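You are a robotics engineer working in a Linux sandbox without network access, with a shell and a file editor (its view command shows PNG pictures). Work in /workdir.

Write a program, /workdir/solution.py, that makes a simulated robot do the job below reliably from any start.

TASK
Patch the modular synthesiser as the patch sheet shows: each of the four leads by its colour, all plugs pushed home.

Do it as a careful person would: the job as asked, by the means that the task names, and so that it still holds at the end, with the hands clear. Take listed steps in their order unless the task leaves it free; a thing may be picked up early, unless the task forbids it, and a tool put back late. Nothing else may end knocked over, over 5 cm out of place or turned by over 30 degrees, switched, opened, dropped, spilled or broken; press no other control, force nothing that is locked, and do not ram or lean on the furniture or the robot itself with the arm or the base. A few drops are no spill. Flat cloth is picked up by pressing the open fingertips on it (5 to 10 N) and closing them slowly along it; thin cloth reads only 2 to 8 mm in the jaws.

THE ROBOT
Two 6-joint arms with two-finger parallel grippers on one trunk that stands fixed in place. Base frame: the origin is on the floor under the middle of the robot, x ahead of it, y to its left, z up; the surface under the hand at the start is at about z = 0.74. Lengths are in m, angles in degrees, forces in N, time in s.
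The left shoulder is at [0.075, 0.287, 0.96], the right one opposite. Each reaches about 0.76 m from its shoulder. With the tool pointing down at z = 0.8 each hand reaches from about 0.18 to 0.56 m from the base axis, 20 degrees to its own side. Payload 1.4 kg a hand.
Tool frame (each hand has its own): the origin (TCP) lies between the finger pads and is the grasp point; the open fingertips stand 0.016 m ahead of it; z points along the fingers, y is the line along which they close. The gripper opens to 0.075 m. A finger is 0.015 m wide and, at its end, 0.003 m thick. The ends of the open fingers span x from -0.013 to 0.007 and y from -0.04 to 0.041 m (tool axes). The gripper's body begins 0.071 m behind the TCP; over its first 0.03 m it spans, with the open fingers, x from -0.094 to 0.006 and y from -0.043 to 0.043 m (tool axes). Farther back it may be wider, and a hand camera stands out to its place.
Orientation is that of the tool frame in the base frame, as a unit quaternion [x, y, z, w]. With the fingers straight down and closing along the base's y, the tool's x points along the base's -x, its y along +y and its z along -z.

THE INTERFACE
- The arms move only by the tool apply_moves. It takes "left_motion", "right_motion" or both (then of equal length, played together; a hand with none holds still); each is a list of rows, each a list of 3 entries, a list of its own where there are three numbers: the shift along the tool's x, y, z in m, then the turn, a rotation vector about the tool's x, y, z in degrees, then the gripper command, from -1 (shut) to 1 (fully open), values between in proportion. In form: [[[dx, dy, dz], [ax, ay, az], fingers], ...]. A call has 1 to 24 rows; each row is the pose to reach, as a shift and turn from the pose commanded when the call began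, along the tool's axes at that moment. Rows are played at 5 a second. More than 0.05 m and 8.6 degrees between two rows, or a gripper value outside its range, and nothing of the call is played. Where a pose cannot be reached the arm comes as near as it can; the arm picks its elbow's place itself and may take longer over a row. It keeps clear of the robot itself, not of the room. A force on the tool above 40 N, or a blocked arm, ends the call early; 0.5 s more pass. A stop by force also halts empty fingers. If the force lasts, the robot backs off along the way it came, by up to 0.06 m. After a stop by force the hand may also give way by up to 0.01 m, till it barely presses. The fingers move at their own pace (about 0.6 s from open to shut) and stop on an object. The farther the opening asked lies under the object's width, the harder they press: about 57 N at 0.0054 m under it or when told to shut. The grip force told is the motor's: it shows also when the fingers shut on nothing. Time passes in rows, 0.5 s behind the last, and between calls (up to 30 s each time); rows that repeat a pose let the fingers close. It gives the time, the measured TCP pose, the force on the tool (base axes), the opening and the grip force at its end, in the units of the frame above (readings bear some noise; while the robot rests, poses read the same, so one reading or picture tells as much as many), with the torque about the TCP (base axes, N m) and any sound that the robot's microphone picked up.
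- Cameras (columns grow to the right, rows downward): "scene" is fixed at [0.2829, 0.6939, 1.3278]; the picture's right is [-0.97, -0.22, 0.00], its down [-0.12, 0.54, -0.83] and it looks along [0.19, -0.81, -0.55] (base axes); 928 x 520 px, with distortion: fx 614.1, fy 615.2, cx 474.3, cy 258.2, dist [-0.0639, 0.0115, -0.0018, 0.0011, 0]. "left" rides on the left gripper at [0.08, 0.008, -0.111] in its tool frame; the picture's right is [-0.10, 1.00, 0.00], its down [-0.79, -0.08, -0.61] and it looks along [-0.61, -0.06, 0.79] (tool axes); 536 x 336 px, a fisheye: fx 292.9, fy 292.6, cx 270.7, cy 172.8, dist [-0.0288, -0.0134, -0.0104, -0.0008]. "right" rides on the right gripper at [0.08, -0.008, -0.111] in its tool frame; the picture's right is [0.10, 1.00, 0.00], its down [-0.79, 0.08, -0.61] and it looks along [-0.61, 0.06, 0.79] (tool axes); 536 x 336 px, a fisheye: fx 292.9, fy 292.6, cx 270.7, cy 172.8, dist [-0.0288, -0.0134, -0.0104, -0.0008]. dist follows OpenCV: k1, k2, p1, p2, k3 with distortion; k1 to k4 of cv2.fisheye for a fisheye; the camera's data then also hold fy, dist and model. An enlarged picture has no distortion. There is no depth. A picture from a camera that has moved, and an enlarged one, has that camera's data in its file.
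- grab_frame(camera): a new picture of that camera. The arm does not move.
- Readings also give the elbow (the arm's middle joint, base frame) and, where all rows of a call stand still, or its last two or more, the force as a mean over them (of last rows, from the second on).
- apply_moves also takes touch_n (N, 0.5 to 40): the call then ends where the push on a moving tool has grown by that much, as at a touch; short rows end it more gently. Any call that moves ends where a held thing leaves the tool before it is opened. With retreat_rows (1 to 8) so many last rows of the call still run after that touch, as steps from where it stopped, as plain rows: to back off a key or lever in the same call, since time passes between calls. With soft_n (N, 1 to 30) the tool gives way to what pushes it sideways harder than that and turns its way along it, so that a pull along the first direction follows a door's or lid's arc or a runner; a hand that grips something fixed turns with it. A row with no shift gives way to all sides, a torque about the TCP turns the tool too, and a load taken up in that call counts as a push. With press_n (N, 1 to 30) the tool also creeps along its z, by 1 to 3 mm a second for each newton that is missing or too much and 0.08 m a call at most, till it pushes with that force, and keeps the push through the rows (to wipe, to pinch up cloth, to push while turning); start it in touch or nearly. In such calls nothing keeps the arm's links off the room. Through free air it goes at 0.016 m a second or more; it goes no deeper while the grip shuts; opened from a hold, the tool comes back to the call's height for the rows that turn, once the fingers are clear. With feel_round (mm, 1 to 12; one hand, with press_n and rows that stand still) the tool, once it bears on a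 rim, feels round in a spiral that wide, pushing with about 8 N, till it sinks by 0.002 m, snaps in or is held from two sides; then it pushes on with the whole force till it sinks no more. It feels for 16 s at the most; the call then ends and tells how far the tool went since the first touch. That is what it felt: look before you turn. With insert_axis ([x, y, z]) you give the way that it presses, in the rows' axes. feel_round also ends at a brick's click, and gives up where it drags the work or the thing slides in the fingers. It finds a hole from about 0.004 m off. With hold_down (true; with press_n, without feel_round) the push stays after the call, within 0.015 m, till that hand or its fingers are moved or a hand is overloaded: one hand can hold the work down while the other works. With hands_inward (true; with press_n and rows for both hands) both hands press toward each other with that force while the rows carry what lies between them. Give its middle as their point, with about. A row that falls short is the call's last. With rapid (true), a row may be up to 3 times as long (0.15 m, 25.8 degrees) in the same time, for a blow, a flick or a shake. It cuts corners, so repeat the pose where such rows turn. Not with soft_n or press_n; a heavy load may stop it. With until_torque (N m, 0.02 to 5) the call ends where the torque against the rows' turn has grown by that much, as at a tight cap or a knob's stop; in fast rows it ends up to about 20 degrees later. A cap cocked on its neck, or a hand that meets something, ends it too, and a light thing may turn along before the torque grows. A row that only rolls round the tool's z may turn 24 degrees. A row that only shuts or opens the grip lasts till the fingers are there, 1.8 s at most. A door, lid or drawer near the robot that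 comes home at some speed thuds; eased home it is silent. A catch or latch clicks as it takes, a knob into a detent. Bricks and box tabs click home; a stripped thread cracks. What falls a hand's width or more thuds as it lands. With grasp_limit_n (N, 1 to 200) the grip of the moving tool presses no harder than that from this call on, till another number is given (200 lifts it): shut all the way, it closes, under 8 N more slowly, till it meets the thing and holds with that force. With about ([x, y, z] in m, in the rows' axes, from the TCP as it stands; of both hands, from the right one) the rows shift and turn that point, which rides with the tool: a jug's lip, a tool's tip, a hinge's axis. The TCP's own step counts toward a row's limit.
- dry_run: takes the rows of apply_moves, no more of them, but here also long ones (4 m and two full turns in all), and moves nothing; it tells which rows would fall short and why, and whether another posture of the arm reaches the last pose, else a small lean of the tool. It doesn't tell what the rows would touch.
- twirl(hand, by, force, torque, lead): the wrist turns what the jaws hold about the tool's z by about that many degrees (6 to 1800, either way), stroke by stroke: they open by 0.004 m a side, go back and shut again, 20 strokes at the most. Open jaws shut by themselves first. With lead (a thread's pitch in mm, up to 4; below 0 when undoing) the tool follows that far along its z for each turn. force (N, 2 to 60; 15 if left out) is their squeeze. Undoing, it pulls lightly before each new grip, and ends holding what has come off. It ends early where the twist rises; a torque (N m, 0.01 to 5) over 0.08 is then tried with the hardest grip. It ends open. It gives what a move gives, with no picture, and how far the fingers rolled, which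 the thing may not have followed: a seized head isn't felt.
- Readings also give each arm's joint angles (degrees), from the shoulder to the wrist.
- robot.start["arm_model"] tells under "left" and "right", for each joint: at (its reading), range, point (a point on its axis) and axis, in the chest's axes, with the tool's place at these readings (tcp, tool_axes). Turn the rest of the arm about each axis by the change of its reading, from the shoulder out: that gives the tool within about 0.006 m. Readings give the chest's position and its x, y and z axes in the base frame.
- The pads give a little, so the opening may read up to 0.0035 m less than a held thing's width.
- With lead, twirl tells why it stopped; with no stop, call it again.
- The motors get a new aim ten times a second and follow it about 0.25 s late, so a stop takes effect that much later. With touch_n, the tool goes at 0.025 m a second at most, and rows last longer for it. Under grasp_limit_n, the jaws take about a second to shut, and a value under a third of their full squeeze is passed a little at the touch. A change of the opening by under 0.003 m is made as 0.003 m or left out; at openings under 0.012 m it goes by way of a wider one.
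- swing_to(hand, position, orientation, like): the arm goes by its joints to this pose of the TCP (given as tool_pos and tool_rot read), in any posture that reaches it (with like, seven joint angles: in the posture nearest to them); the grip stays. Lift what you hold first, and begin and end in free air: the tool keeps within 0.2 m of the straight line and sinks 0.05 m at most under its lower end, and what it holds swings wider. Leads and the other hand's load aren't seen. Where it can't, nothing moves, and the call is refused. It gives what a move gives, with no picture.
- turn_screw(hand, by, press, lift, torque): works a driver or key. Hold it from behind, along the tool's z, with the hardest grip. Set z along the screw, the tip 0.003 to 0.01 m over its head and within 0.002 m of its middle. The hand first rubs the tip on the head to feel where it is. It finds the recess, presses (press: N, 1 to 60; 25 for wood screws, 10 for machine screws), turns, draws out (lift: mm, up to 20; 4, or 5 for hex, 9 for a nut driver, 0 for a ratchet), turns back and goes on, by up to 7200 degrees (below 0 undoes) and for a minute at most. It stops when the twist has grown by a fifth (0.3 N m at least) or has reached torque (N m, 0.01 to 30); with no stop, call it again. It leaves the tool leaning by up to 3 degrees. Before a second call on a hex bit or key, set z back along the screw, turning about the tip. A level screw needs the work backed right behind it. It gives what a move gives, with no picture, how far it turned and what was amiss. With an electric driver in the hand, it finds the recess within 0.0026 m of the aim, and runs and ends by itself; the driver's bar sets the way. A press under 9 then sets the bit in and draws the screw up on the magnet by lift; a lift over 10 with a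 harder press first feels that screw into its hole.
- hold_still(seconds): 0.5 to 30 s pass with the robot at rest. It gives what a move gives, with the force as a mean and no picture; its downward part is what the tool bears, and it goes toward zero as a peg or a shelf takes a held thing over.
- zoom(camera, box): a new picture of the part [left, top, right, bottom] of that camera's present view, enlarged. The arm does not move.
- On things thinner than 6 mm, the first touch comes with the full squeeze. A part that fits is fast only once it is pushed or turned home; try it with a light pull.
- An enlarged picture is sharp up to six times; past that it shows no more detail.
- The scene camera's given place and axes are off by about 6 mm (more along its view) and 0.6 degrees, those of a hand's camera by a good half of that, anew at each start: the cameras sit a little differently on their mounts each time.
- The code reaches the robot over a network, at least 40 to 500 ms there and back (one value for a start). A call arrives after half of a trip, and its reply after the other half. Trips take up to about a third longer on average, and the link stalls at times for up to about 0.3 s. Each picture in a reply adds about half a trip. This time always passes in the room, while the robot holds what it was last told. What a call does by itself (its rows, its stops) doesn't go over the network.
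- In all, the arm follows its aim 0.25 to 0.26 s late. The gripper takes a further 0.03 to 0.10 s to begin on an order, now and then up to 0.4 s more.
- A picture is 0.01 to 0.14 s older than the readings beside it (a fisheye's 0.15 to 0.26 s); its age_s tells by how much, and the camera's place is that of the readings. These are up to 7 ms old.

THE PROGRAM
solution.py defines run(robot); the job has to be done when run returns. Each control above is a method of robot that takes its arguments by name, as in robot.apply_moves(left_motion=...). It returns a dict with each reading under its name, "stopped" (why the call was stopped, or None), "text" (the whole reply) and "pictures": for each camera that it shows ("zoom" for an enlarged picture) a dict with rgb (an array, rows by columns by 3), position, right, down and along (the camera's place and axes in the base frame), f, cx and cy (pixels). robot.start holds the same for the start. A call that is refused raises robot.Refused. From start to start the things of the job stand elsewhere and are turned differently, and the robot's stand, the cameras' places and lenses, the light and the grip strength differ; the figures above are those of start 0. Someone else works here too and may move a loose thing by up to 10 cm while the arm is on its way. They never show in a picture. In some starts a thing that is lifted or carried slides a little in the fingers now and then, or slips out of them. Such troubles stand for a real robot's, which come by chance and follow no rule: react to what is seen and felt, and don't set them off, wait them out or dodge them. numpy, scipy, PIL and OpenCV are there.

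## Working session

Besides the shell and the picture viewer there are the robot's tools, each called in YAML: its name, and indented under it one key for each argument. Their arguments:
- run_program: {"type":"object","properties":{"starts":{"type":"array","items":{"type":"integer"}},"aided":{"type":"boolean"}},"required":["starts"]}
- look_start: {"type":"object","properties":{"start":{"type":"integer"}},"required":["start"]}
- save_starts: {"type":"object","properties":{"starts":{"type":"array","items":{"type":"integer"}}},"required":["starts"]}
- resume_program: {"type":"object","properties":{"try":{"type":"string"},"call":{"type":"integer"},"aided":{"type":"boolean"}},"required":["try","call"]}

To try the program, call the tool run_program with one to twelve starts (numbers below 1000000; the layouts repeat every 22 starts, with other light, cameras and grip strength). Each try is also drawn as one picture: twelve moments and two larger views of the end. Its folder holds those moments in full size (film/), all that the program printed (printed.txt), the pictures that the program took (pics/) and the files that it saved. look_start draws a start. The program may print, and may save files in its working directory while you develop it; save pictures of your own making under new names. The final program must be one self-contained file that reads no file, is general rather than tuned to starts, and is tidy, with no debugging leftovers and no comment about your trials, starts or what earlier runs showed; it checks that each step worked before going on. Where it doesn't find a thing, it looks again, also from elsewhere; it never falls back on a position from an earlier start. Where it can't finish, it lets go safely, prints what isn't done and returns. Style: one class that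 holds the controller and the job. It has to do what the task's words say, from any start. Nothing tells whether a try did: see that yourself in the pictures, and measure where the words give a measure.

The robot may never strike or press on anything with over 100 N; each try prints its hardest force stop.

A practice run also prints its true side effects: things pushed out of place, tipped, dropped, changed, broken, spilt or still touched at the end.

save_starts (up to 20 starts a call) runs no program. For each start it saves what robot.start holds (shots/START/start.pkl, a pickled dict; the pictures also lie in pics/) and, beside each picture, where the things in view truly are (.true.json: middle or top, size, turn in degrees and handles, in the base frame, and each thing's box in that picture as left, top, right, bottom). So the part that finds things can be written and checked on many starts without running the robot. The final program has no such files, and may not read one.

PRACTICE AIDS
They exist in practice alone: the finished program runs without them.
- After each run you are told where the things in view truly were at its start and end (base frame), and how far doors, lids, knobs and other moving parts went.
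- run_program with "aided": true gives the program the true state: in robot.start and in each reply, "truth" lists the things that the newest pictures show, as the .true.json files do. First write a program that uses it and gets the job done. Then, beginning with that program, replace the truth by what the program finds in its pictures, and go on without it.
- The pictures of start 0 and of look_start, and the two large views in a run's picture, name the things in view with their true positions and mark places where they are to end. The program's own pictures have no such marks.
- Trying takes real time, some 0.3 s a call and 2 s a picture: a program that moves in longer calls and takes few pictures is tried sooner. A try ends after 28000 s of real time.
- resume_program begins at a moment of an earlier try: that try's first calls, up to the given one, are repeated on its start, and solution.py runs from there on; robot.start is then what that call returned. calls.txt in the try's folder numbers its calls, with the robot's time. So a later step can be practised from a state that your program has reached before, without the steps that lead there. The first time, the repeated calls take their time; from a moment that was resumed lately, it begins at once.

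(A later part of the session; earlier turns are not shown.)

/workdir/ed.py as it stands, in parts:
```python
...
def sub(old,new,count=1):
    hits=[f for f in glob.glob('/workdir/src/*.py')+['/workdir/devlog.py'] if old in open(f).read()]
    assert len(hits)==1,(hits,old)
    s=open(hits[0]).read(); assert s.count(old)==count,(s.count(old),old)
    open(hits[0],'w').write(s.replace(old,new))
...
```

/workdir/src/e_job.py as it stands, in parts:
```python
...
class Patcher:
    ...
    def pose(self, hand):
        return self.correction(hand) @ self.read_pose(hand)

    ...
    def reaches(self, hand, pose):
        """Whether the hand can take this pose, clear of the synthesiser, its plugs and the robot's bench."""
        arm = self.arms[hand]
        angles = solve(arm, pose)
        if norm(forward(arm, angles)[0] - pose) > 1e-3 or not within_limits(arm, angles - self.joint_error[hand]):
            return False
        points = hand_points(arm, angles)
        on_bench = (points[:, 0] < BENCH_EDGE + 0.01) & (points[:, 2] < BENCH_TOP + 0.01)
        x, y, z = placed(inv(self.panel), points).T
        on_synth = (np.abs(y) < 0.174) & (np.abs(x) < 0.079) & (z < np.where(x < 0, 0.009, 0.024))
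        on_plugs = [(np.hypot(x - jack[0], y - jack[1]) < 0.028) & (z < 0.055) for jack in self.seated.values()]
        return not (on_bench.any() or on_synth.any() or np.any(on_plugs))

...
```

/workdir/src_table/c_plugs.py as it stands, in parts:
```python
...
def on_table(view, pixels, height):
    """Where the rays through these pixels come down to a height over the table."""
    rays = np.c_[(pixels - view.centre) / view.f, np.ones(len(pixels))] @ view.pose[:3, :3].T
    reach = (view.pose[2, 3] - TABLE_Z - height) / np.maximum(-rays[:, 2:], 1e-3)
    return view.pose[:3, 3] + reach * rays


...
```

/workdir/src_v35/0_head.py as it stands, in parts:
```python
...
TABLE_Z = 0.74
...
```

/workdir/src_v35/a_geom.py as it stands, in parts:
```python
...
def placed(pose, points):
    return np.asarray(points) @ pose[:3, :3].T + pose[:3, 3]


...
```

```bash
cd /workdir && sed -n 470,915p src/e_job.py
```

```text
    def sight_hanging(self, hand, plug, box, reach):
        view = self.look(hand, box)
        return view, hanging_plug(view, self.colour, plug, reach)

    def locate_hanging(self, hand):
        """Look at the hanging plug from several sides. Gives three sightings that agree, else none."""
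        sightings, plug = [], far_end(self.pose(OTHER[hand]) @ self.held[OTHER[hand]])
        for yaw, higher in ((-85, 0), (-58, 0), (-32, 0), (-45, 0.06), (-70, 0.06), (-95, 0.03), (-58, -0.03)):
            place = middle_of(plug) + [0, 0, 0.05 + higher * (not sightings)]
            station = backed(shifted(self.station(hand, 0, 0, 0, yaw, 56), place), 0.11)
            if self.reaches(hand, station) and self.allows({hand: [station]}):
                self.send({hand: [station]})
                view, seen = self.sight_hanging(hand, plug, WIDE_BOX, 0.12)
                if seen is not None:
                    sightings = sightings[-2:] + [(view, seen)]
                    plug, disagreement = triangulated(sightings)
                    if len(sightings) == 3 and disagreement < 0.004:
                        return sightings
        return []

    def way_in(self, hand, sightings, least_gap):
        """The heading and lean that get the hand to the hanging plug with this gap to its cable; None if there are none."""
        plug = triangulated(sightings)[0]
        cable = cable_over([view for view, _ in sightings], self.colour, plug)
        ways = grid(SIDES[hand] * np.arange(-110, -9, 10), [GRIP_LEAN, GRIP_LEAN - 4, GRIP_LEAN + 10])
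        gaps = np.array([clearance(catching_pose(plug, *way), cable) for way in ways])
        costs = np.abs(ways - [-45 * SIDES[hand], GRIP_LEAN]) @ [0.0001, 0.0015] - np.minimum(gaps, 0.012)
        for index in np.argsort(costs):
            path = [backed(catching_pose(plug, *ways[index]), distance) for distance in (0.07, 0.035, 0)]
            if gaps[index] > least_gap and all(self.reaches(hand, pose) for pose in path) and self.allows({hand: path}):
                return ways[index]
        return None

    def close_in(self, hand, sightings, way):
        """Bring the fingers round the hanging plug, looking again as they come, and grip it. False if that fails.

        The views misjudge the plug's distance, alike each time, so the hand reaches on by what it found wanting before.
        """
        def short_of(plug, distance):
            return backed(catching_pose(plug, *way), distance - self.overreach[hand])

        plug = triangulated(sightings)[0]
        self.opening[hand] = 0.05
        self.send({hand: [short_of(plug, 0.075), short_of(plug, 0.04)]}, 0.025)
        if norm(self.pose(hand)[:3, 3] - short_of(plug, 0.04)[:3, 3]) > 0.012:
            return False
        for distance, opening in ((0.02, 0.04), (0.003, 0.03)):
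            self.opening[hand] = opening
            self.adjust(hand, short_of(plug, distance))
            view, seen = self.sight_hanging(hand, plug, PLUG_BOX, 0.025)
            if seen is not None:
                plug = triangulated(sightings + 4 * [(view, seen)])[0]
        self.opening[hand] = 0.018
        self.adjust(hand, short_of(plug, 0))
        if not self.shut_on(hand, shifted(plug, short_of(plug, 0)[:3, 3] - catching_pose(plug, *way)[:3, 3])):
            return False
        self.overreach[hand] += 0.6 * np.clip(GRIP_DEPTH - grip_of(self.held[hand])[1], -0.005, 0.005)
        if not sits_right(self.held[hand], True):
            del self.held[hand]
        return hand in self.held

    def withdraw(self, hand):
        """Open the fingers and take them back from a hanging lead, and out to the hand's own side."""
        self.grip(hand, 0.04)
        back = backed(self.pose(hand), 0.06)
        self.send({hand: [back, self.station(hand, 0.34, max(SIDES[hand] * back[1, 3] + 0.04, 0.16), 0.9, -60, 50)]}, 0.025)

    def catch(self, hand):
        """Take the plug that hangs from the other hand. If it hangs awkwardly, that hand turns the lead."""
        for heading, least_gap in ((50, 0.003), (95, 0), (50, -0.015), (95, -0.03), (-120, -0.015), (-170, -0.03)):
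            self.opening[hand] = FULL_WIDTH
            self.send({OTHER[hand]: [self.hanging_pose(OTHER[hand], heading)]}, 0.02)
            sightings = self.locate_hanging(hand)
            way = self.way_in(hand, sightings, least_gap) if sightings else None
            if way is not None and self.close_in(hand, sightings, way):
                return
            self.withdraw(hand)
        self.lay_down()
        raise RuntimeError(f"the {hand} hand did not catch the hanging plug")

    def side_by_side(self, middle, z):
        """Bring the hands to one height, first parting them if one stands over the other."""
        goals = {hand: tool_pose([0.38, middle + side * 0.075, z], -side * 25, 50) for hand, side in SIDES.items()}
        self.move({hand: [raised(goal, 0.55 * (self.pose(hand)[2, 3] - z)), goal] for hand, goal in goals.items()}, 0.025)

    def take_end(self, hand):
        """Hang the lead from the other hand and catch this hand's end. An end that is already in is pulled out again for that."""
        holder = OTHER[hand]
        if (self.colour, holder) in self.seated:
            self.unplug(holder)
        if hand in self.held:
            self.side_by_side(0, 0.96)
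            self.send({holder: [self.hanging_pose(holder, 50)], hand: [self.station(hand, 0.39, 0.09, 0.92, -50, 55)]}, 0.025)
            del self.held[hand]
            self.withdraw(hand)
        else:
            self.hoist(holder)
        self.catch(hand)

    def take_lead(self, attempt):
        """Get each loose end of a lead into a hand, held for plugging."""
        loose = self.loose_ends(self.colour)
        if len(loose) == 2 and not self.held:
            self.pick_up(attempt)
        for hand in sorted(loose, key=lambda hand: hand in self.held):
            if hand not in self.held or not sits_right(self.held[hand], len(loose) == 1):
                self.take_end(hand)

    # ------------------------------------------------------------ plugging in

    def upright(self, hand, place, height):
        """The tool pose that stands the held plug over a place on the panel, with its tip at this height.

        The hand faces inward no more than its reach demands, to stay clear of the plugs beside it.
        """
        way = placed(self.panel, place) - self.arms[hand].points[0]
        yaw = np.degrees(np.arctan2(way[1], way[0])) - heading_of(self.panel)
        yaw = -SIDES[hand] * np.clip(-SIDES[hand] * yaw, 0, np.interp(norm(way[:2]), [0.65, 0.69], [25, 40]))
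        plug = self.panel @ flat_frame(place + [0, 0, height + PIN_LENGTH], yaw) @ standing()
        return plug @ inv(self.held.get(hand, ideal_hold()))

    def tip(self, hand):
        """Where the held plug's tip is in the panel's frame."""
        return placed(inv(self.panel) @ self.pose(hand) @ self.held[hand], [-PIN_LENGTH, 0, 0])

    def sight_panel(self, hand, box):
        """Take the panel's pose from a fresh view of this hand. Gives the view; None if it doesn't show the panel."""
        view = self.look(hand, box)
        pose = self.track_panel(view)
        if pose is None:
            return None
        self.panel = view.pose @ pose
        return view

    def follow_panel(self, hand):
        """Sight the panel from close over it, where the view is too flat for more than a small correction. False if it fails."""
        if (inv(self.panel) @ self.pose(hand) @ inv(self.mount[hand]))[2, 3] < 0:
            return False
        view = self.look(hand, PANEL_BOX)
        pose, _, count = fit_panel(view, inv(view.pose) @ self.panel, True, (8, 5, 3, 2), (0.002, 0.008))
        if count >= 40:
            self.panel = view.pose @ pose
        return count >= 40

    def gauge(self):
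        """Hold the hands side by side, so that each one's camera measures how the other's plug sits. A bad hold is taken afresh."""
        middle = placed(self.panel, np.mean(list(self.patch[self.colour].values()), 0))[1]
        for attempt in range(8):
            self.side_by_side(middle, 0.88 + 0.02 * (attempt % 2))
            bad = [hand for hand in self.held if not self.measure_lean(hand, len(self.held) == 1 or attempt > 3)]
            if not bad:
                return
            if attempt % 2:
                self.take_end(bad[0])
        raise RuntimeError(f"a {self.colour} plug does not sit right in the fingers")

    def measure_lean(self, hand, at_a_pinch):
        watcher = OTHER[hand]
        focus, *middle = self.lens[watcher]
        x, y, z = placed(self.mount[watcher] @ inv(self.pose(watcher)), middle_of(self.pose(hand) @ self.held[hand]))
        centre = middle + focus * np.arctan2(np.hypot(x, y), z) * unit(np.array([x, y]))
        view = self.look(watcher, np.rint(np.r_[centre - 45, centre + 45]).astype(int).tolist())
        held = fit_held_plug(view, self.colour, inv(view.pose) @ self.pose(hand), self.held[hand])
        if held is not None:
            self.held[hand] = held
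        return held is not None and sits_right(held, at_a_pinch) and (at_a_pinch or self.within_easy_reach(hand))

    def within_easy_reach(self, hand):
        """Whether the hand gets the plug that it holds into its jack with the elbow still well bent."""
        goal = self.upright(hand, self.patch[self.colour][hand], -PIN_LENGTH)
        angles = solve(self.arms[hand], goal)
        return norm(forward(self.arms[hand], angles)[0] - goal) < 1e-3 and angles[2] > 0.65

    def approach(self, hand, jack):
        """Bring a plug before its jack and sight the panel from there. The other hand keeps beside it, or out of the way."""
        other = OTHER[hand]
        self.park(other, placed(self.panel, jack)[1])
        waiting_place = np.array([-0.09, jack[1] + SIDES[other] * 0.14, 0])
        beside = {other: [self.upright(other, waiting_place, 0.035)]} if other in self.held else {}
        for back, height in ((0.04, 0.03), (0.07, 0.06), (0.04, 0.04), (0.1, 0.09)):
            self.move({hand: [self.upright(hand, jack - [back, 0, 0], height)], **beside}, 0.025)
            if (self.sight_panel(hand, PANEL_BOX) or self.sight_panel(hand, WIDE_BOX)) and back < 0.05:
                return
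        self.find_panel()
        raise RuntimeError("the panel is not where it was")

    def aim(self, hand, jack):
        """Bring the held plug's tip just short of a jack and just over the panel. Gives the way that the hand faces there."""
        self.follow_panel(hand)
        ahead = unit((inv(self.panel) @ self.pose(hand))[:3, 2] * [1, 1, 0])
        for _ in range(5):
            self.adjust(hand, self.upright(hand, jack - 0.004 * ahead, 0.003))
            self.follow_panel(hand)
            miss = self.tip(hand) - jack
            if abs(np.cross(miss, ahead)[2]) < 0.0008 and -0.006 < miss @ ahead < -0.002:
                break
        return ahead

    def find_hole(self, hand, jack, shift):
        """Get the tip into a jack's mouth. The camera tells depth poorly, so the tip lands short and slides ahead."""
        self.move({hand: [self.upright(hand, jack + shift, 0.014)]}, 0.015)
        self.inspect(hand, 0.0003)
        if not sits_right(self.held[hand], True):
            return False
        ahead = self.aim(hand, jack + shift)
        if self.tip(hand)[2] > 0.009:
            return False
        start = self.tip(hand) * [1, 1, 0]
        for stretch in np.arange(0, 0.016, 0.001).reshape(-1, 4):
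            self.bear(hand, [self.upright(hand, start + way * ahead, 0) for way in stretch], 2.5)
            least_depth = 0.0023 if self.follow_panel(hand) else 0.0028
            if self.tip(hand)[2] < -least_depth:
                return True
        return False

    def leaning(self, hand, mouth, depth, pitch, roll=0):
        """The tool pose that holds the plug so deep in a jack, leant about the jack's mouth by these angles."""
        pose = self.upright(hand, mouth, -depth)
        lean = np.radians(pitch) * pose[:3, 1] + np.radians(roll) * np.cross(pose[:3, 1], self.panel[:3, 2])
        return nudged(pose, np.r_[0, 0, 0, lean], placed(self.panel, mouth))

    def ease_in(self, hand):
        """Sink the pin from the jack's mouth to its catch. Gives the lean at which it went; None if it sticks."""
        for pitch, force in ((0, 4), (0, 7), (3, 7), (-3, 7), (6, 7), (-6, 7)):
            self.bear(hand, [self.leaning(hand, self.tip(hand) * [1, 1, 0], 0.006, pitch)] * 2, force)
            self.follow_panel(hand)
            if self.tip(hand)[2] < -0.0045:
                return pitch
        return None

    def draw_out(self, hand):
        """Pull a plug that has not snapped in out of its jack. False if it sits fast there after all."""
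        clear = self.pose(hand)[2, 3] + max(0.012, -self.tip(hand)[2])
        self.send({hand: [raised(self.pose(hand), 0.025)]}, 0.006)
        if self.pose(hand)[2, 3] < clear:
            self.play({hand: [self.as_command(hand, raised(self.pose(hand), 0.01), [0, 0, 8])] * 3}, pace=0.01)
        self.play({hand: [self.read_pose(hand)]})
        return self.pose(hand)[2, 3] > clear - 0.002

    def seat(self, hand, jack):
        """Steer the held plug into a jack and push it home. If it wedges, draw it out, measure it again and begin anew."""
        for back in (0, 0.003, 0, 0.006, 0, 0.003):
            self.snapped = False
            self.approach(hand, jack)
            pitch = self.ease_in(hand) if self.find_hole(hand, jack, [-back, 0, 0]) else None
            self.snapped = self.snapped or pitch is not None and self.push_home(hand, pitch) or not self.draw_out(hand)
            if self.snapped:
                return
            over, before = self.tip(hand) * [1, 1, 0], np.array([-0.08, jack[1], 0])
            self.move({hand: [self.upright(hand, over, 0.02), self.upright(hand, before, 0.03)]}, 0.025)
            self.gauge()
            self.find_panel()
        raise RuntimeError("a plug does not go into its jack")

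    def pressing(self, hand, pose, force):
        """The command that presses the plug down with a force, or with as much of it as the soft arm can give."""
        arm = self.arms[hand]
        way = np.r_[0.2 * unit(pose[:2, 2]), -1] * np.sign(force)
        for part in np.arange(abs(force), 0, -1.0):
            command = self.as_command(hand, pose, part * way)
            if norm(solve(arm, command) - self.angles(hand)) < GREATEST_TWIST and norm(command[:3, 3] - pose[:3, 3]) < GREATEST_LAG:
                return command
        return self.as_command(hand, pose)

    def push_home(self, hand, pitch):
        """Push the entered plug harder and harder till it snaps in, rocking it so that it cannot wedge. Then ease off."""
        mouth = self.tip(hand) * [1, 1, 0]
        stages = [(12, 0, 0), (16, 0, 0)]
        stages += [(force, lean, roll) for force, swing, roll in ((19, 4, 0), (22, 7, 0), (26, 7, 1.5), (29, 7, -1.5))
                   for lean in swing * np.array([0, 0.5, 1, 0.5, 0, -0.5, -1, -0.5])]
        for force, lean, roll in stages:
            pose = self.leaning(hand, mouth, 0.011, pitch + lean, roll)
            self.play({hand: [self.pressing(hand, pose, force)]}, pace=0.02)
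            if self.snapped or self.reading["stopped"]:
                break
        if self.snapped and not self.reading["stopped"]:
            self.play({hand: [self.pressing(hand, self.leaning(hand, mouth, 0.014, pitch + lean + extra, roll), force + 2)
                              for extra in (0, 2, 2, 0, 0, -2, -2, 0)]})
        if not self.reading["stopped"]:
            self.play({hand: [self.pressing(hand, pose, part) for part in np.linspace(force, 0, 5)[1:]]})
        self.play({hand: [self.read_pose(hand)]})
        return self.snapped

    def let_go(self, hand):
        """Open the fingers and draw them off a plug in the panel. If a lead's loop catches on the hand, duck out from under it."""
        self.held.pop(hand, None)
        self.grip(hand, 0.018)
        back = self.pose(hand) @ frame([0, 0, -0.05])
        self.send({hand: [back]}, 0.015)
        self.opening[hand] = 0.05
        above = shifted(back, [-0.01, 0, 0.04])
        self.send({hand: [above]})
        if norm(self.pose(hand)[:3, 3] - above[:3, 3]) > 0.022:
            ducking = ([0, 0, -0.01], [-0.03, 0, -0.03], [-0.06, 0, -0.03], [-0.06, 0, 0.03])
            self.move({hand: [shifted(back, step) for step in ducking]}, 0.015)

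    def gap_under(self, hand, jack):
        """How far the plug in a jack is seen to stand off the panel."""
        view = self.sight_panel(hand, PANEL_BOX) or self.sight_panel(hand, WIDE_BOX)
        if view is None:
            return 0
        guess = inv(view.pose) @ self.panel @ standing(jack)
        pose, share = fit_plug(view, tint_of(view.rgb, self.colour), guess, [0.005, 0.0005, 0.0003, 1e-4, 0.01, 0.03])
        return (inv(self.panel) @ view.pose @ pose)[2, 3] if share > 0.5 else 0

    def take_standing(self, hand, jack, gap):
        """Grip a plug that stands in its jack, so far off the panel."""
        self.approach(hand, jack)
        self.opening[hand] = PICK_WIDTH
        grasp = self.upright(hand, jack, gap - PIN_LENGTH)
        self.move({hand: [grasp @ frame([0, 0, -0.04]), grasp @ frame([0, 0, -0.012])]}, 0.015)
        self.adjust(hand, grasp)
        if not grips_plug(self.grip(hand, 0)):
            self.let_go(hand)
            raise RuntimeError("a plug in the panel cannot be gripped")
        self.held[hand], self.snapped = ideal_hold(), False

    def release(self, hand, jack):
        """Let go of a plug that stands in its jack and look whether it is home. If it isn't, take it again and push."""
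        self.proud.add((self.colour, hand))
        for pushes_left in (2, 1, 0):
            self.let_go(hand)
            gap = self.gap_under(hand, jack)
            if gap < 0.0025:
                self.proud.remove((self.colour, hand))
                break
            if pushes_left:
                self.take_standing(hand, jack, gap)
                self.push_home(hand, 0)
        self.move({hand: [shifted(self.pose(hand), [-0.04, SIDES[hand] * 0.04, 0.01])]})

    def unplug(self, hand):
        """Pull this hand's end of the lead out of its jack, harder and harder and rocking it. It comes away held for plugging."""
        jack = self.seated[self.colour, hand]
        self.take_standing(hand, jack, 0)
        mouth, self.popped = self.tip(hand) * [1, 1, 0], False
        for force, lean in [*product((10, 12, 14, 16, 18), [0]), *product((20, 24, *[28] * 6), (3, 6, 0, -3, -6, 0))]:
            self.play({hand: [self.pressing(hand, self.leaning(hand, mouth, 0.011, lean), -force)]}, pace=0.02)
            if self.popped or self.tip(hand)[2] > 0.015:
                break
        if not self.popped and norm(self.reading[hand + "_force"]) > SNAG_FORCE:
            self.send({hand: [self.leaning(hand, mouth, 0.012, 0)]}, 0.01)
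        self.play({hand: [self.read_pose(hand)]})
        if not self.popped and self.tip(hand)[2] < 0:
            self.release(hand, jack)
            raise RuntimeError("a plug does not come out of its jack")
        del self.seated[self.colour, hand]
        self.move({hand: [raised(self.pose(hand), 0.025)]}, 0.015)
        self.inspect(hand, 0.003)

    def plug_in(self):
        """Plug in the held ends of a lead, the one for the back row or nearer the middle first."""
        jacks = self.patch[self.colour]
        self.gauge()
        for hand in sorted(self.held, key=lambda hand: (-jacks[hand][0], abs(jacks[hand][1]))):
            try:
                self.seat(hand, jacks[hand])
            finally:
                if self.snapped:
                    self.seated[self.colour, hand] = jacks[hand]
            self.release(hand, jacks[hand])
        self.panel = levelled(self.panel)

    def back_off(self):
        """After a mishap: take the free hands up and out, and the others up from the panel, as far as they get."""
        self.panel = levelled(self.panel)
        for hand in SIDES:
            here = self.pose(hand)
            if hand in self.held:
                self.send({hand: [raised(here, np.clip(0.88 - here[2, 3], 0, 0.06))]}, 0.015)
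            else:
                self.opening[hand] = np.clip(self.reading[hand + "_width"], PICK_WIDTH, FULL_WIDTH)
                clear, out = raised(here, max(0.9 - here[2, 3], 0)), self.station(hand, 0.31, 0.4, 0.97, 0, -3)
                self.send({hand: [clear, shifted(clear, [0, SIDES[hand] * 0.1, 0]), out]}, 0.025)

    def lay_down(self):
        """Put what the hands hold back on the table, drawing out a lead that hangs, and raise them."""
        places = {hand: self.pose(hand)[:3, 3] for hand in self.held}
        self.held.clear()
        goals = {}
        for hand, (x, y, z) in places.items():
            aside = SIDES[hand] * y + 0.4 * max(z - 0.85, 0) * (len(places) == 1)
            goals[hand] = self.station(hand, np.clip(x, 0.29, self.panel[0, 3] - 0.18), aside, TABLE_Z + 0.03, -20, 0)
        for height in (0.1, 0):
            with suppress(RuntimeError):
                self.move({hand: [raised(goal, np.clip(places[hand][2] - goal[2, 3], 0, height))]
                           for hand, goal in goals.items()}, 0.02)
        for hand in goals:
            self.grip(hand, PICK_WIDTH)
        self.send({hand: [raised(goal, 0.12)] for hand, goal in goals.items()}, 0.02)

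    def loose_ends(self, colour):
        return [hand for hand in SIDES if (colour, hand) not in self.seated]

    def patch_lead(self, colour):
        """Plug in both ends of a lead. After a mishap, go on with what is still held."""
        self.colour, self.hook = colour, None
        for attempt in range(8):
            if not self.loose_ends(colour):
                break
            try:
                self.take_lead(attempt)
                self.plug_in()
            except Exception as trouble:
                print(f"Trouble with the {colour} lead: {trouble}.")
                with suppress(RuntimeError, self.robot.Refused):
                    self.back_off()
        self.lay_down()

    def check_plugs(self):
        """Look over the panel, and count a plug as loose again if no view shows it in its jack."""
        sightings = self.find_panel()
        for (colour, hand), jack in list(self.seated.items()):
            barrel = jack + grid([0], [0], np.linspace(0.003, 0.023, 11))
            if len(sightings) == 2 and all(tinted_share(view, placed(pose, barrel), colour) < 0.1 for view, pose in sightings):
                del self.seated[colour, hand]

    def report(self):
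        for colour in COLOURS:
            if self.loose_ends(colour):
                print(f"Not done: the {colour} lead has {len(self.loose_ends(colour))} of its plugs still loose.")
        for colour, _ in self.proud:
            print(f"Not done: a {colour} plug does not look pushed home.")

    def run(self):
        """Do the job. Leads that use the front row go last, as their plugs would stand in the way of the back row."""
        try:
            self.calibrate_cameras()
            self.calibrate_arms()
            self.read_patch()
            for _ in range(2):
                for colour in sorted(COLOURS, key=lambda colour: -min(jack[0] for jack in self.patch[colour].values())):
                    self.patch_lead(colour)
                self.check_plugs()
                if not any(map(self.loose_ends, COLOURS)):
                    break
            for hand in SIDES:
                self.park(hand)
        except Exception as trouble:
            print(f"Stopping: {trouble}.")
        self.report()


def run(robot):
    Patcher(robot).run()
```

```bash
cd /workdir && cp -r src src_v36 && cat ed.py && cat > /tmp/p.py <<'EOF'
from ed import *
sub('''        """Whether the hand can take this pose, clear of the synthesiser, its plugs and the robot's bench."""''',
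    '''        """Whether the hand can take this pose, clear of the synthesiser, its plugs, the table and the robot's bench."""''')
sub('''        x, y, z = placed(inv(self.panel), points).T
        on_synth =''', '''        on_table = (points[:, 2] < TABLE_Z + 0.01) & (norm(points - pose[:3, 3], axis=1) > 0.11)
        x, y, z = placed(inv(self.panel), points).T
        on_synth =''')
sub("return not (on_bench.any() or on_synth.any() or np.any(on_plugs))", "return not (on_bench.any() or on_table.any() or on_synth.any() or np.any(on_plugs))")
EOF
PYTHONPATH=. python /tmp/p.py; diff -r src src_v36; cat devlog.py; ls runs | tail -20
```

```text
import glob
def sub(old,new,count=1):
    hits=[f for f in glob.glob('/workdir/src/*.py')+['/workdir/devlog.py'] if old in open(f).read()]
    assert len(hits)==1,(hits,old)
    s=open(hits[0]).read(); assert s.count(old)==count,(s.count(old),old)
    open(hits[0],'w').write(s.replace(old,new))
def method(name,new):
    """replace a whole function or method"""
    import re
    for f in glob.glob('/workdir/src/*.py'):
        s=open(f).read()
        m=re.search(r'^( *)def %s\(.*?(?=^\1def |^\1# ---|^def |^class |^# ---|\Z)'%name,s,re.S|re.M)
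        if m:
            gap=m.group(0)[len(m.group(0).rstrip('\n')):]
            open(f,'w').write(s[:m.start()]+(new.strip('\n')+gap if new.strip() else '')+s[m.end():]); return
    assert 0,name
diff -r src/e_job.py src_v36/e_job.py
57c57
<         """Whether the hand can take this pose, clear of the synthesiser, its plugs, the table and the robot's bench."""
---
>         """Whether the hand can take this pose, clear of the synthesiser, its plugs and the robot's bench."""
64d63
<         on_table = (points[:, 2] < TABLE_Z + 0.01) & (norm(points - pose[:3, 3], axis=1) > 0.11)
68c67
<         return not (on_bench.any() or on_table.any() or on_synth.any() or np.any(on_plugs))
---
>         return not (on_bench.any() or on_synth.any() or np.any(on_plugs))


# ================================================================ development logging (not in the final file)
import time as _time, pickle as _pickle, functools as _ft, traceback as _tb
np.set_printoptions(suppress=True, linewidth=220, precision=1)
_LOG = open("trace.txt", "w"); _VIEWS = []; _S = SimpleNamespace(n=0, depth=0, truth={}, t0=_time.time())
def tool_angles(pose):
    return Rotation.from_matrix(pose[:3, :3] * [-1, 1, -1]).as_euler("ZYX", degrees=True) * [1, -1, 1]
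def _p(*a):
    print("%3d" % _S.n, " " * _S.depth, *a, file=_LOG, flush=True)
def _fmt(v):
    if isinstance(v, np.ndarray) and v.shape == (4, 4): return "<%s h%.0f>" % (v[:3, 3] * 1e3, heading_of(v))
    if isinstance(v, np.ndarray): return str(v * 1e3) if v.size < 7 else "arr"
    if isinstance(v, (list, tuple)): return "[" + ",".join(_fmt(k) for k in v[:4]) + "]"
    if isinstance(v, float): return "%.4f" % v
    if isinstance(v, (str, bool, int, np.bool_)) or v is None: return str(v)
    return getattr(v, "__name__", "_")
class _Robot:
    def __init__(s, r): s.r = r; s.start = r.start; s.Refused = r.Refused
    def __getattr__(s, name):
        def call(**kw):
            if hasattr(_S, "job"): _STATES[_S.n] = _pickle.dumps({k: v for k, v in vars(_S.job).items() if k not in ("robot", "reading")})
            assert _S.n < 2000
            _S.n += 1; t = _time.time(); m = getattr(s.r, name)(**kw)
            if m.get("truth") is not None: _S.truth = m["truth"]
            if name == "dry_run" and "short" in m["text"]: _p("dry", m["text"][:200])
            if name == "apply_moves":
                hs = [h for h in SIDES if h + "_motion" in kw]
                extra = [l for l in m["text"].split("\n") if not l.startswith(("time", "left_", "right_", "chest", "left joints", "right joints"))]
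                _p("mv", "t%.0f r%.1f" % (m["time"], _time.time() - t), len(kw[hs[0] + "_motion"]), *["%s %s %s F%s w%.1f g%.0f" % (h[0], np.array(m[h + "_tool_pos"]) * 1e3,
                   tool_angles(frame(0, Rotation.from_quat(m[h + "_tool_rot"]).as_matrix())), np.array(m[h + "_force"]), m[h + "_width"] * 1e3, m[h + "_finger_force"]) for h in hs], m["stopped"] or "", extra or "")
            return m
        return call
def _wrap(name, after=None):
    f = getattr(Patcher, name)
    @_ft.wraps(f)
    def g(self, *a, **k):
        if after is None: _p(">", name, *map(_fmt, a))
        _S.depth += 1
        try: r = f(self, *a, **k)
        except Exception as e:
            _S.depth -= 1; _p("!", name, repr(e), "" if isinstance(e, RuntimeError) else _tb.format_exc()[-400:]); raise
        _S.depth -= 1
        if after: after(self, r, *a)
        elif r is not None: _p("<", name, _fmt(r))
        return r
    setattr(Patcher, name, g)
def _true_plug(colour, near):
    c = [t for t in _S.truth if t["name"] == str(colour) + " patch plug"]
    return min(c, key=lambda t: norm(t["centre"] - near)) if c else None
def _look(self, v, hand, box):
    _VIEWS.append(dict(n=_S.n, hand=hand, f=v.f, centre=v.centre, pose=v.pose, tool=v.tool, width=self.reading[hand + "_width"], held=self.held.get(hand), panel=self.panel, truth=_S.truth, colour=self.colour))
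def _held(self, hand):
    H = self.held[hand]
    return "grip %s axis %.1f %.1f" % (placed(inv(H), [0, 0, FINGERTIP]) * 1e3, np.degrees(np.arctan2(-H[2, 0], -H[0, 0])), np.degrees(np.arcsin(H[1, 0])))
def _inspect(self, r, hand, *a):
    _p("inspect", r, _held(self, hand))
def _sight(self, r, hand, *a):
    out = ""
    if hand in self.held:
        out = "pitch %.1f " % np.degrees(np.arcsin((inv(self.panel) @ self.pose(hand) @ self.held[hand])[0, 0])) + "tip %s" % (self.tip(hand) * 1e3)
        cen = placed(self.pose(hand) @ self.held[hand], [0.01, 0, 0]); t = _true_plug(self.colour, cen)
        if t: out += " true plug %s tilt %s" % (np.array(t["centre"]) * 1e3, t["tilt"])
    _p("sight", r is not None and r is not False, _fmt(self.panel), out)
def _near(self, r, hand, *a):
    t = r is not None and _true_plug(self.colour, middle_of(r))
    _p("plug_near", _fmt(r), "err %s %.0f tilt %.1f true %.0f" % ((placed(r, [0.01, 0, 0]) - t["centre"]) * 1e3, (heading_of(r) - t["yaw"] + 90) % 360 - 180, np.degrees(np.arcsin(r[2, 0])), 90 - t["tilt"]) if t else "")
def _explain(self, r, s):
    _p("explain", r, len(s), {h: np.degrees(e) for h, e in self.joint_error.items()}, {h: (self.mount[h][:3, 3] - self.told_mount[h][:3, 3]) * 1e3 for h in SIDES}, _fmt(self.panel))
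_LAG = []
def _lag(self, r, commands, *a):
    for h in commands:
        _LAG.append(dict(n=_S.n, hand=h, cmd=solve(self.arms[h], self.command[h]), read=solve(self.arms[h], self.read_pose(h)), angles=self.angles(h), force=self.reading[h + "_force"],
                         stopped=self.reading["stopped"], path=[solve(self.arms[h], c) for c in commands[h]], held=h in self.held, tip=self.tip(h) if h in self.held else None))
    for h in commands:
        if h in self.held and -0.025 < self.tip(h)[2] < -0.002 and self.tip(h)[0] > -0.065:
            t = _true_plug(self.colour, self.pose(h)[:3, 3]); _p("   tip", self.tip(h) * 1e3, t and (np.array(t["centre"]) * 1e3, t["tilt"]))
_wrap("play", _lag)
def _lean(self, r, hand, *a):
    t = _true_plug(self.colour, self.pose(hand)[:3, 3])
    _p("lean", r, _held(self, hand), "tilt %.1f" % np.degrees(np.arccos((self.pose(hand) @ self.held[hand])[2, 0])), t and t["tilt"])
_wrap("measure_lean", _lean)
def _hang(self, r, hand, *a):
    t = r[1] is not None and _true_plug(self.colour, middle_of(r[1]))
    _p("hanging", _fmt(r[1]), "lean %s" % np.degrees(r[1][:2, 0]) if r[1] is not None else "", "err %s true tilt %d" % ((placed(r[1], [0.01, 0, 0]) - t["centre"]) * 1e3, t["tilt"]) if t else "")
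_wrap("sight_hanging", _hang)
_wrap("look", _look); _wrap("inspect", _inspect); _wrap("sight_panel", _sight); _wrap("follow_panel", _sight); _wrap("explain", _explain)
for _n in [n for n in vars(Patcher) if not n.startswith("_") and n not in ("pull_on within_easy_reach best_grasp sight_hanging way_in withdraw hanging_pose side_by_side shut_on_table send home_spot loose_ends report measure_lean choose_plug look inspect follow_panel sight_panel plug_near explain read_pose angles correction pose as_command reaches play move adjust grip station park first_grasp free_hands track_panel plugging_grasp carrying_grasp upright tip run touch_down way_beside free_spots rows allows waiting bear pressing leaning".split())]: _wrap(_n)
_STATES = {}
_pn, _rb = plug_near, room_beside
def plug_near(view, colour, *a):
    r = _pn(view, colour, *a); _near(_S.job, r, None); return r
def room_beside(*a):
    r = _rb(*a); _p("room", r * 1e3); return r
_init = Patcher.__init__
def _init2(self, robot):
    _S.job = self; _init(self, robot)
Patcher.__init__ = _init2
def restore(robot, name, n):
    """the job as it stood after call n of a run"""
    job = Patcher.__new__(Patcher); vars(job).update(_pickle.loads(_pickle.load(open("/workdir/runs/%s/states.pkl" % name, "rb"))[n]))
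    vars(job).setdefault("hook", None); vars(job).setdefault("popped", False); vars(job).setdefault("slipped", False); vars(job).setdefault("overreach", {h: 0.0035 for h in SIDES}); vars(job).setdefault("proud", set()); vars(job).setdefault("colour", None)
    job.robot = robot; _S.n = n; _S.job = job; job.reading = robot.hold_still(seconds=0.5); return job
_run = run
def run(robot):
    try: globals().get("experiment", _run)(_Robot(robot))
    except Exception as e: _p(_tb.format_exc()[-600:] if not isinstance(e, RuntimeError) else ""); print("FAILED", repr(e))
    finally:
        _pickle.dump(_VIEWS, open("views.pkl", "wb")); _pickle.dump(_LAG, open("lag.pkl", "wb")); _pickle.dump(_STATES, open("states.pkl", "wb")); print("calls", _S.n, "real %.0f" % (_time.time() - _S.t0))
041_start252
041_start254
041_start255
041_start256
041_start259
041_start260
042_start259
043_start300
043_start301
043_start302
043_start305
043_start306
043_start308
044_start310
044_start311
044_start316
044_start317
044_start319
044_start320
045_start317
```

```bash
cd /workdir && cat src/a_geom.py src/b_panel.py
```

```text
# ---------------------------------------------------------------- geometry

def frame(position=(0, 0, 0), rotation=np.eye(3)):
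    """The 4 x 4 pose of a position and a rotation matrix."""
    pose = np.eye(4)
    pose[:3, :3], pose[:3, 3] = rotation, position
    return pose


def turn(vector):
    """The rotation matrix of a rotation vector in radians."""
    return cv2.Rodrigues(np.array(vector, float))[0]


def turn_vector(rotation):
    return Rotation.from_matrix(rotation).as_rotvec()


def flat_frame(position, heading):
    """A level frame whose x axis has this heading in degrees."""
    return frame(position, turn([0, 0, np.radians(heading)]))


def heading_of(pose):
    return np.degrees(np.arctan2(pose[1, 0], pose[0, 0]))


def shifted(pose, shift):
    return frame(pose[:3, 3] + shift, pose[:3, :3])


def nudged(pose, step, centre):
    """The pose shifted by step[:3] and turned by step[3:] about a centre, in its parent's axes."""
    rotation = turn(step[3:])
    return frame(centre + rotation @ (pose[:3, 3] - centre) + step[:3], rotation @ pose[:3, :3])


def offset(pose, other, centre):
    """The step that nudges the other pose onto this one."""
    change = pose @ inv(other)
    return np.r_[placed(change, centre) - centre, turn_vector(change[:3, :3])]


def placed(pose, points):
    return np.asarray(points) @ pose[:3, :3].T + pose[:3, 3]


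def unit(vectors):
    return vectors / (norm(vectors, axis=-1, keepdims=True) + 1e-12)


def grid(*axes):
    return np.stack(np.meshgrid(*axes, indexing="ij"), -1).reshape(-1, len(axes))


def levelled(panel):
    """A measured pose of the panel, set level at its known height."""
    return flat_frame([*panel[:2, 3], PANEL_Z], heading_of(panel))


# ---------------------------------------------------------------- pictures

def camera_pose(picture):
    axes = np.transpose([picture["right"], picture["down"], picture["along"]])
    return frame(picture["position"], Rotation.from_matrix(axes).as_matrix())


def project(view, points):
    """The pixels of points given in the camera's frame."""
    return points[..., :2] / np.maximum(points[..., 2:], 1e-3) * view.f + view.centre


def sample(image, pixels):
    """The image at an array of pixels, and which of them lie inside it."""
    flat = pixels.reshape(-1, 2).T[::-1]
    layers = [ndimage.map_coordinates(layer, flat, order=1, cval=np.nan) for layer in np.atleast_3d(image).transpose(2, 0, 1)]
    values = np.stack(layers, -1).reshape(*pixels.shape[:-1], len(layers))
    return np.nan_to_num(values), ~np.isnan(values[..., 0])


def opponents(rgb, colour_gain):
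    """Brightness and two colour differences of an array of colours."""
    red, green, blue = np.moveaxis(np.asarray(rgb, np.float32), -1, 0)
    return np.stack([(red + green + blue) / 3, colour_gain * (red - blue), colour_gain * (green - (red + blue) / 2)], -1)


def fit_outline(view, pose, outline, find_edges, reaches, spread):
    """Move a pose in the camera's frame till its outline lies on the picture's edges.

    outline(pose) gives points and outward directions in the camera's frame, find_edges gives each point's
    distance to its edge in pixels (nan where there is none), and spread is how far the first pose may be off
    along and about its own axes. Returns the pose and which points found their edge.
    """
    first = pose
    axes = np.kron(np.eye(2), first[:3, :3])
    prior = np.diag(1 / np.asarray(spread)) @ axes.T
    for reach in reaches:
        points, outward = outline(pose)
        pixels = project(view, points)
        along = project(view, points + 1e-5 * np.cross(outward[0], outward[1])) - pixels
        normals = unit(along[:, ::-1] * [1, -1])
        normals *= np.sign(np.sum(normals * (project(view, points + 1e-5 * outward[0]) - pixels), 1, keepdims=True))
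        gaps = find_edges(pixels, normals, reach)
        seen = ~np.isnan(gaps)
        if seen.sum() < 12:
            return pose, np.zeros(len(gaps), bool)
        targets = (pixels + normals * np.nan_to_num(gaps)[:, None])[seen]

        def misses(trial):
            return np.sum((project(view, outline(trial)[0][seen]) - targets) * normals[seen], 1)

        for scale in np.geomspace(reach / 2, max(reach / 8, reaches[-1] / 4), 4):
            centre = first[:3, 3]
            miss = misses(pose)
            slopes = np.stack([misses(nudged(pose, step, centre)) - miss for step in 1e-6 * np.eye(6)], 1) / 1e-6
            weights = 1 / (1 + (miss / scale) ** 2) / (3 * scale)
            rows = np.vstack([slopes * weights[:, None], prior])
            wanted = -np.r_[miss * weights, prior @ offset(pose, first, centre)]
            pose = nudged(pose, np.linalg.lstsq(rows, wanted, rcond=None)[0], centre)
    seen[seen] = np.abs(misses(pose)) < reaches[-1] / 2
    return pose, seen


def step_edges(view, pixels, normals, reach, steps, least):
    """How far along each normal the picture shows the expected colour step; nan where it shows none."""
    half = int(np.ceil(reach))
    span = np.arange(-half - 2, half + 3.0)
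    side = normals[:, ::-1] * [1, -1]
    lines = pixels[:, None] + span[:, None] * normals[:, None]
    profile, inside = sample(view.rgb, np.stack([lines + k * side[:, None] for k in (-1, 0, 1)]))
    profile = opponents(profile.mean(0), 2)
    change = profile[:, 2:] - profile[:, :-2]
    expected = opponents(steps, 2)
    size = norm(expected, axis=1)
    response = np.sum(change * unit(expected)[:, None], 2)
    likeness = response / (norm(change, axis=2) + 1e-6)
    rating = np.minimum(response / size[:, None], 0.8) * (likeness > 0.8) * (1 - 0.4 * (span[1:-1] / (half + 1)) ** 2)
    peaks = (response[:, 1:-1] >= response[:, :-2]) & (response[:, 1:-1] >= response[:, 2:])
    best = np.argmax(rating[:, 1:-1] * peaks, 1) + 1
    each = np.arange(len(best))
    before, at, after = (response[each, best + k] for k in (-1, 0, 1))
    gaps = span[best + 1] + 0.5 * (after - before) / np.maximum(2 * at - before - after, 1e-6)
    clear = sample(view.clear, pixels)[0][:, 0] > 0.5
    good = inside.all((0, 2)) & clear & peaks[each, best - 1] & (rating[each, best] > least)
    return np.where(good, gaps, np.nan)


# ---------------------------------------------------------------- the panel, and its drawing on the patch sheet

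def module_colour(y):
    return MODULE_COLOURS[np.clip(((0.15 - np.asarray(y)) / MODULE_WIDTH).astype(int), 0, 4)]


def panel_edges(solid):
    """Points on the panel's printed edges, the directions across them, and the colour steps that way."""
    points, across, steps = [], [], []
    for x, y in grid(np.linspace(-0.062, 0.062, 32), [-0.09, -0.03, 0.03, 0.09]):
        points.append([x, y, 0])
        across.append([0, 1, 0])
        steps.append(module_colour(y + 0.01) - module_colour(y - 0.01))
    for y in np.arange(-0.1475, 0.15, 0.005):
        for x in (-PANEL_DEPTH / 2, PANEL_DEPTH / 2):
            if not solid or x < 0 or module_colour(y).mean() < 128:
                points.append([x, y, 0])
                across.append([np.sign(x), 0, 0])
                steps.append((CASE_COLOUR if solid and x < 0 else PAPER_COLOUR) - module_colour(y))
    for side, z in grid([-1, 1], np.linspace(-0.004, -0.034, 16)) if solid else ():
        points.append([-0.0685, side * 0.15, z])
        across.append([0, side, 0])
        steps.append(0.6 * CHEEK_COLOUR - CASE_COLOUR)
    discs = [(place, RING_RADIUS, RING_COLOUR, 20) for place in JACKS.values()]
    discs += [([x, y + side, 0], 0.0025, SCREW_COLOUR, 8) for x, y, side in grid([-0.0612, 0.0612], [0.06, -0.12], [-0.022, 0.022])]
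    for place, radius, colour, count in discs:
        for angle in np.arange(count) * 2 * np.pi / count:
            across.append([np.cos(angle), np.sin(angle), 0])
            points.append(place + radius * np.array(across[-1]))
            steps.append(module_colour(place[1]) - colour)
    return np.array(points), np.array(across, float), np.array(steps, float)


def panel_patches(solid):
    """Points on and around the panel with their colours, for a rough match."""
    ys = (0.06 * np.arange(-2, 3)[:, None] + [-0.023, -0.008, 0.008, 0.023]).ravel()
    top = grid([-0.057, -0.035, -0.003, 0.005, 0.04], ys, [0])
    parts = [(top, module_colour(top[:, 1]))]
    knobs = grid([KNOB_X - 0.004, KNOB_X + 0.004], (0.06 * np.arange(-2, 3)[:, None] + [-0.004, 0.004]).ravel(), [0])
    if solid:
        parts += [(grid([-0.065], ys, [-0.008, -0.04]), CASE_COLOUR),
                  (grid(np.linspace(-0.06, 0.06, 6), [-0.157, 0.157], [0.002]), CHEEK_COLOUR)]
    else:
        parts += [(knobs, CASE_COLOUR), (grid([-0.069, 0.069], ys, [0]), PAPER_COLOUR)]
    return np.vstack([p for p, _ in parts]), np.vstack([np.broadcast_to(c, p.shape) for p, c in parts])


def likeness_to_panel(view, poses, solid):
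    """How well the picture's colours match the panel at each of many poses in the camera's frame."""
    points, colours = panel_patches(solid)
    model = opponents(colours, 2.5)
    image = opponents(cv2.GaussianBlur(view.rgb, (0, 0), 2), 2.5)
    scores = []
    for chunk in np.array_split(poses, len(poses) // 1000 + 1):
        pixels = project(view, points @ chunk[:, :3, :3].transpose(0, 2, 1) + chunk[:, None, :3, 3])
        kept = np.clip(pixels, 0, np.array(image.shape[1::-1]) - 1)
        column, row = np.moveaxis(np.rint(kept).astype(int), -1, 0)
        weight = ((kept == pixels).all(-1) * view.clear[row, column])[..., None]
        count = weight.sum(1, keepdims=True) + 1e-6
        found, wanted = ((values - (values * weight).sum(1, keepdims=True) / count) * weight
                         for values in (image[row, column], model))
        match = (found * wanted).sum((1, 2)) / np.sqrt(((found ** 2).sum((1, 2)) + 1e3) * ((wanted ** 2).sum((1, 2)) + 1e3))
        scores.append(match * np.minimum(count[:, 0, 0] / len(points), 0.7) ** 0.25)
    return np.concatenate(scores)


def scattered(pose, spread, count, random):
    """Poses strewn about one: shifted along its own axes, and turned about the camera."""
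    poses = np.tile(pose, (count, 1, 1))
    steps = random.normal(size=(count, 9)) * np.repeat(spread, 3)
    steps[0] = 0
    own, seen = (Rotation.from_rotvec(steps[:, k:k + 3]).as_matrix() for k in (3, 6))
    poses[:, :3, :3] = seen @ pose[:3, :3] @ own
    poses[:, :3, 3] = (seen @ (pose[:3, 3] + steps[:, :3])[..., None])[..., 0]
    return poses


def fit_panel(view, pose, solid, reaches, spread=(0.02, 0.1)):
    """The panel's exact pose in the camera's frame from a near one, with the number of jack rings that confirm it."""
    points, across, steps = panel_edges(solid)

    faces = np.where(points[:, 2:] < 0, [1, 0, 0], [0, 0, 1])

    def outline(trial):
        return placed(trial, points), (across @ trial[:3, :3].T, faces @ trial[:3, :3].T)

    def find_edges(pixels, normals, reach):
        ring = np.arange(len(points)) >= len(points) - 20 * len(JACKS) - 64
        gaps = step_edges(view, pixels, normals, reach, steps, 0.15)
        return np.where(ring & (reach > 8), np.nan, gaps)

    pose, seen = fit_outline(view, pose, outline, find_edges, reaches, np.repeat(spread, 3))
    rings = seen[-20 * len(JACKS) - 64:-64].reshape(-1, 20).sum(1)
    borders_in_sight = np.sum(sample(view.clear, project(view, placed(pose, points[:128])))[0] > 0.5)
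    return pose, np.sum(rings >= 10) * (seen[:128].sum() >= 0.55 * borders_in_sight), seen.sum()


def match_panel(view, guesses, solid, doubt=1.0):
    """The panel's pose in the camera's frame, sought about the likeliest of the guesses; None if it isn't seen."""
    random = np.random.default_rng(0)
    scores = likeness_to_panel(view, guesses, solid)
    best, best_count = None, 0
    for _ in range(4):
        pose = guesses[np.argmax(scores)]
        scores = np.where(norm(guesses[:, :3, 3] - pose[:3, 3], axis=1) < 0.03, -1, scores)
        for scale in doubt * np.array([1, 1, 0.6, 0.4, 0.25, 0.15]):
            poses = scattered(pose, scale * np.array([0.005, 0.025, 0.03]), 600, random)
            pose = poses[np.argmax(likeness_to_panel(view, poses, solid))]
        pose, rings, count = fit_panel(view, pose, solid, (16, 12, 8, 5, 3, 2))
        if (rings >= 3 or count >= 250) and count > best_count:
            best, best_count = pose, count
        if rings >= 5 or count >= 300:
            break
    return best


def read_sheet(view, drawing):
    """The two jacks that the sheet's drawing marks with each colour; None unless all of them stand out."""
    places = np.array(list(JACKS.values()))
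    colours = sample(view.rgb, project(view, placed(drawing, places[:, None] + grid(*[[-0.002, 0, 0.002]] * 2, [0]))))[0]
    patch = {}
    for colour in COLOURS:
        tints = np.median(tint_of(colours, colour), 1)
        third, second, first = np.argsort(tints)[-3:]
        if tints[second] < max(tints[third], 0) + 0.25:
            return None
        patch[colour] = places[[first, second]]
    return patch


def hand_mask(view, width):
    """1 where a hand camera's picture is not covered by its own gripper."""
    clear = np.ones(view.rgb.shape[:2], np.float32)
    finger = np.array([[0.008, -0.002, 0.018], [-0.014, -0.002, 0.018], [0.008, 0.005, 0.018], [0.008, -0.002, -0.07],
                       [0.008, 0.034, -0.06], [-0.094, -0.002, -0.07], [-0.094, 0.02, -0.07]]) + [0, width / 2, 0]
    for part in (finger, finger * [1, -1, 1], grid([0.012, -0.094], [-0.06, 0.06], [-0.068, -0.12])):
        pixels = project(view, placed(view.tool, part))
        cv2.fillConvexPoly(clear, cv2.convexHull(np.clip(pixels, -9999, 9999).astype(np.int32)), 0)
    return clear
```

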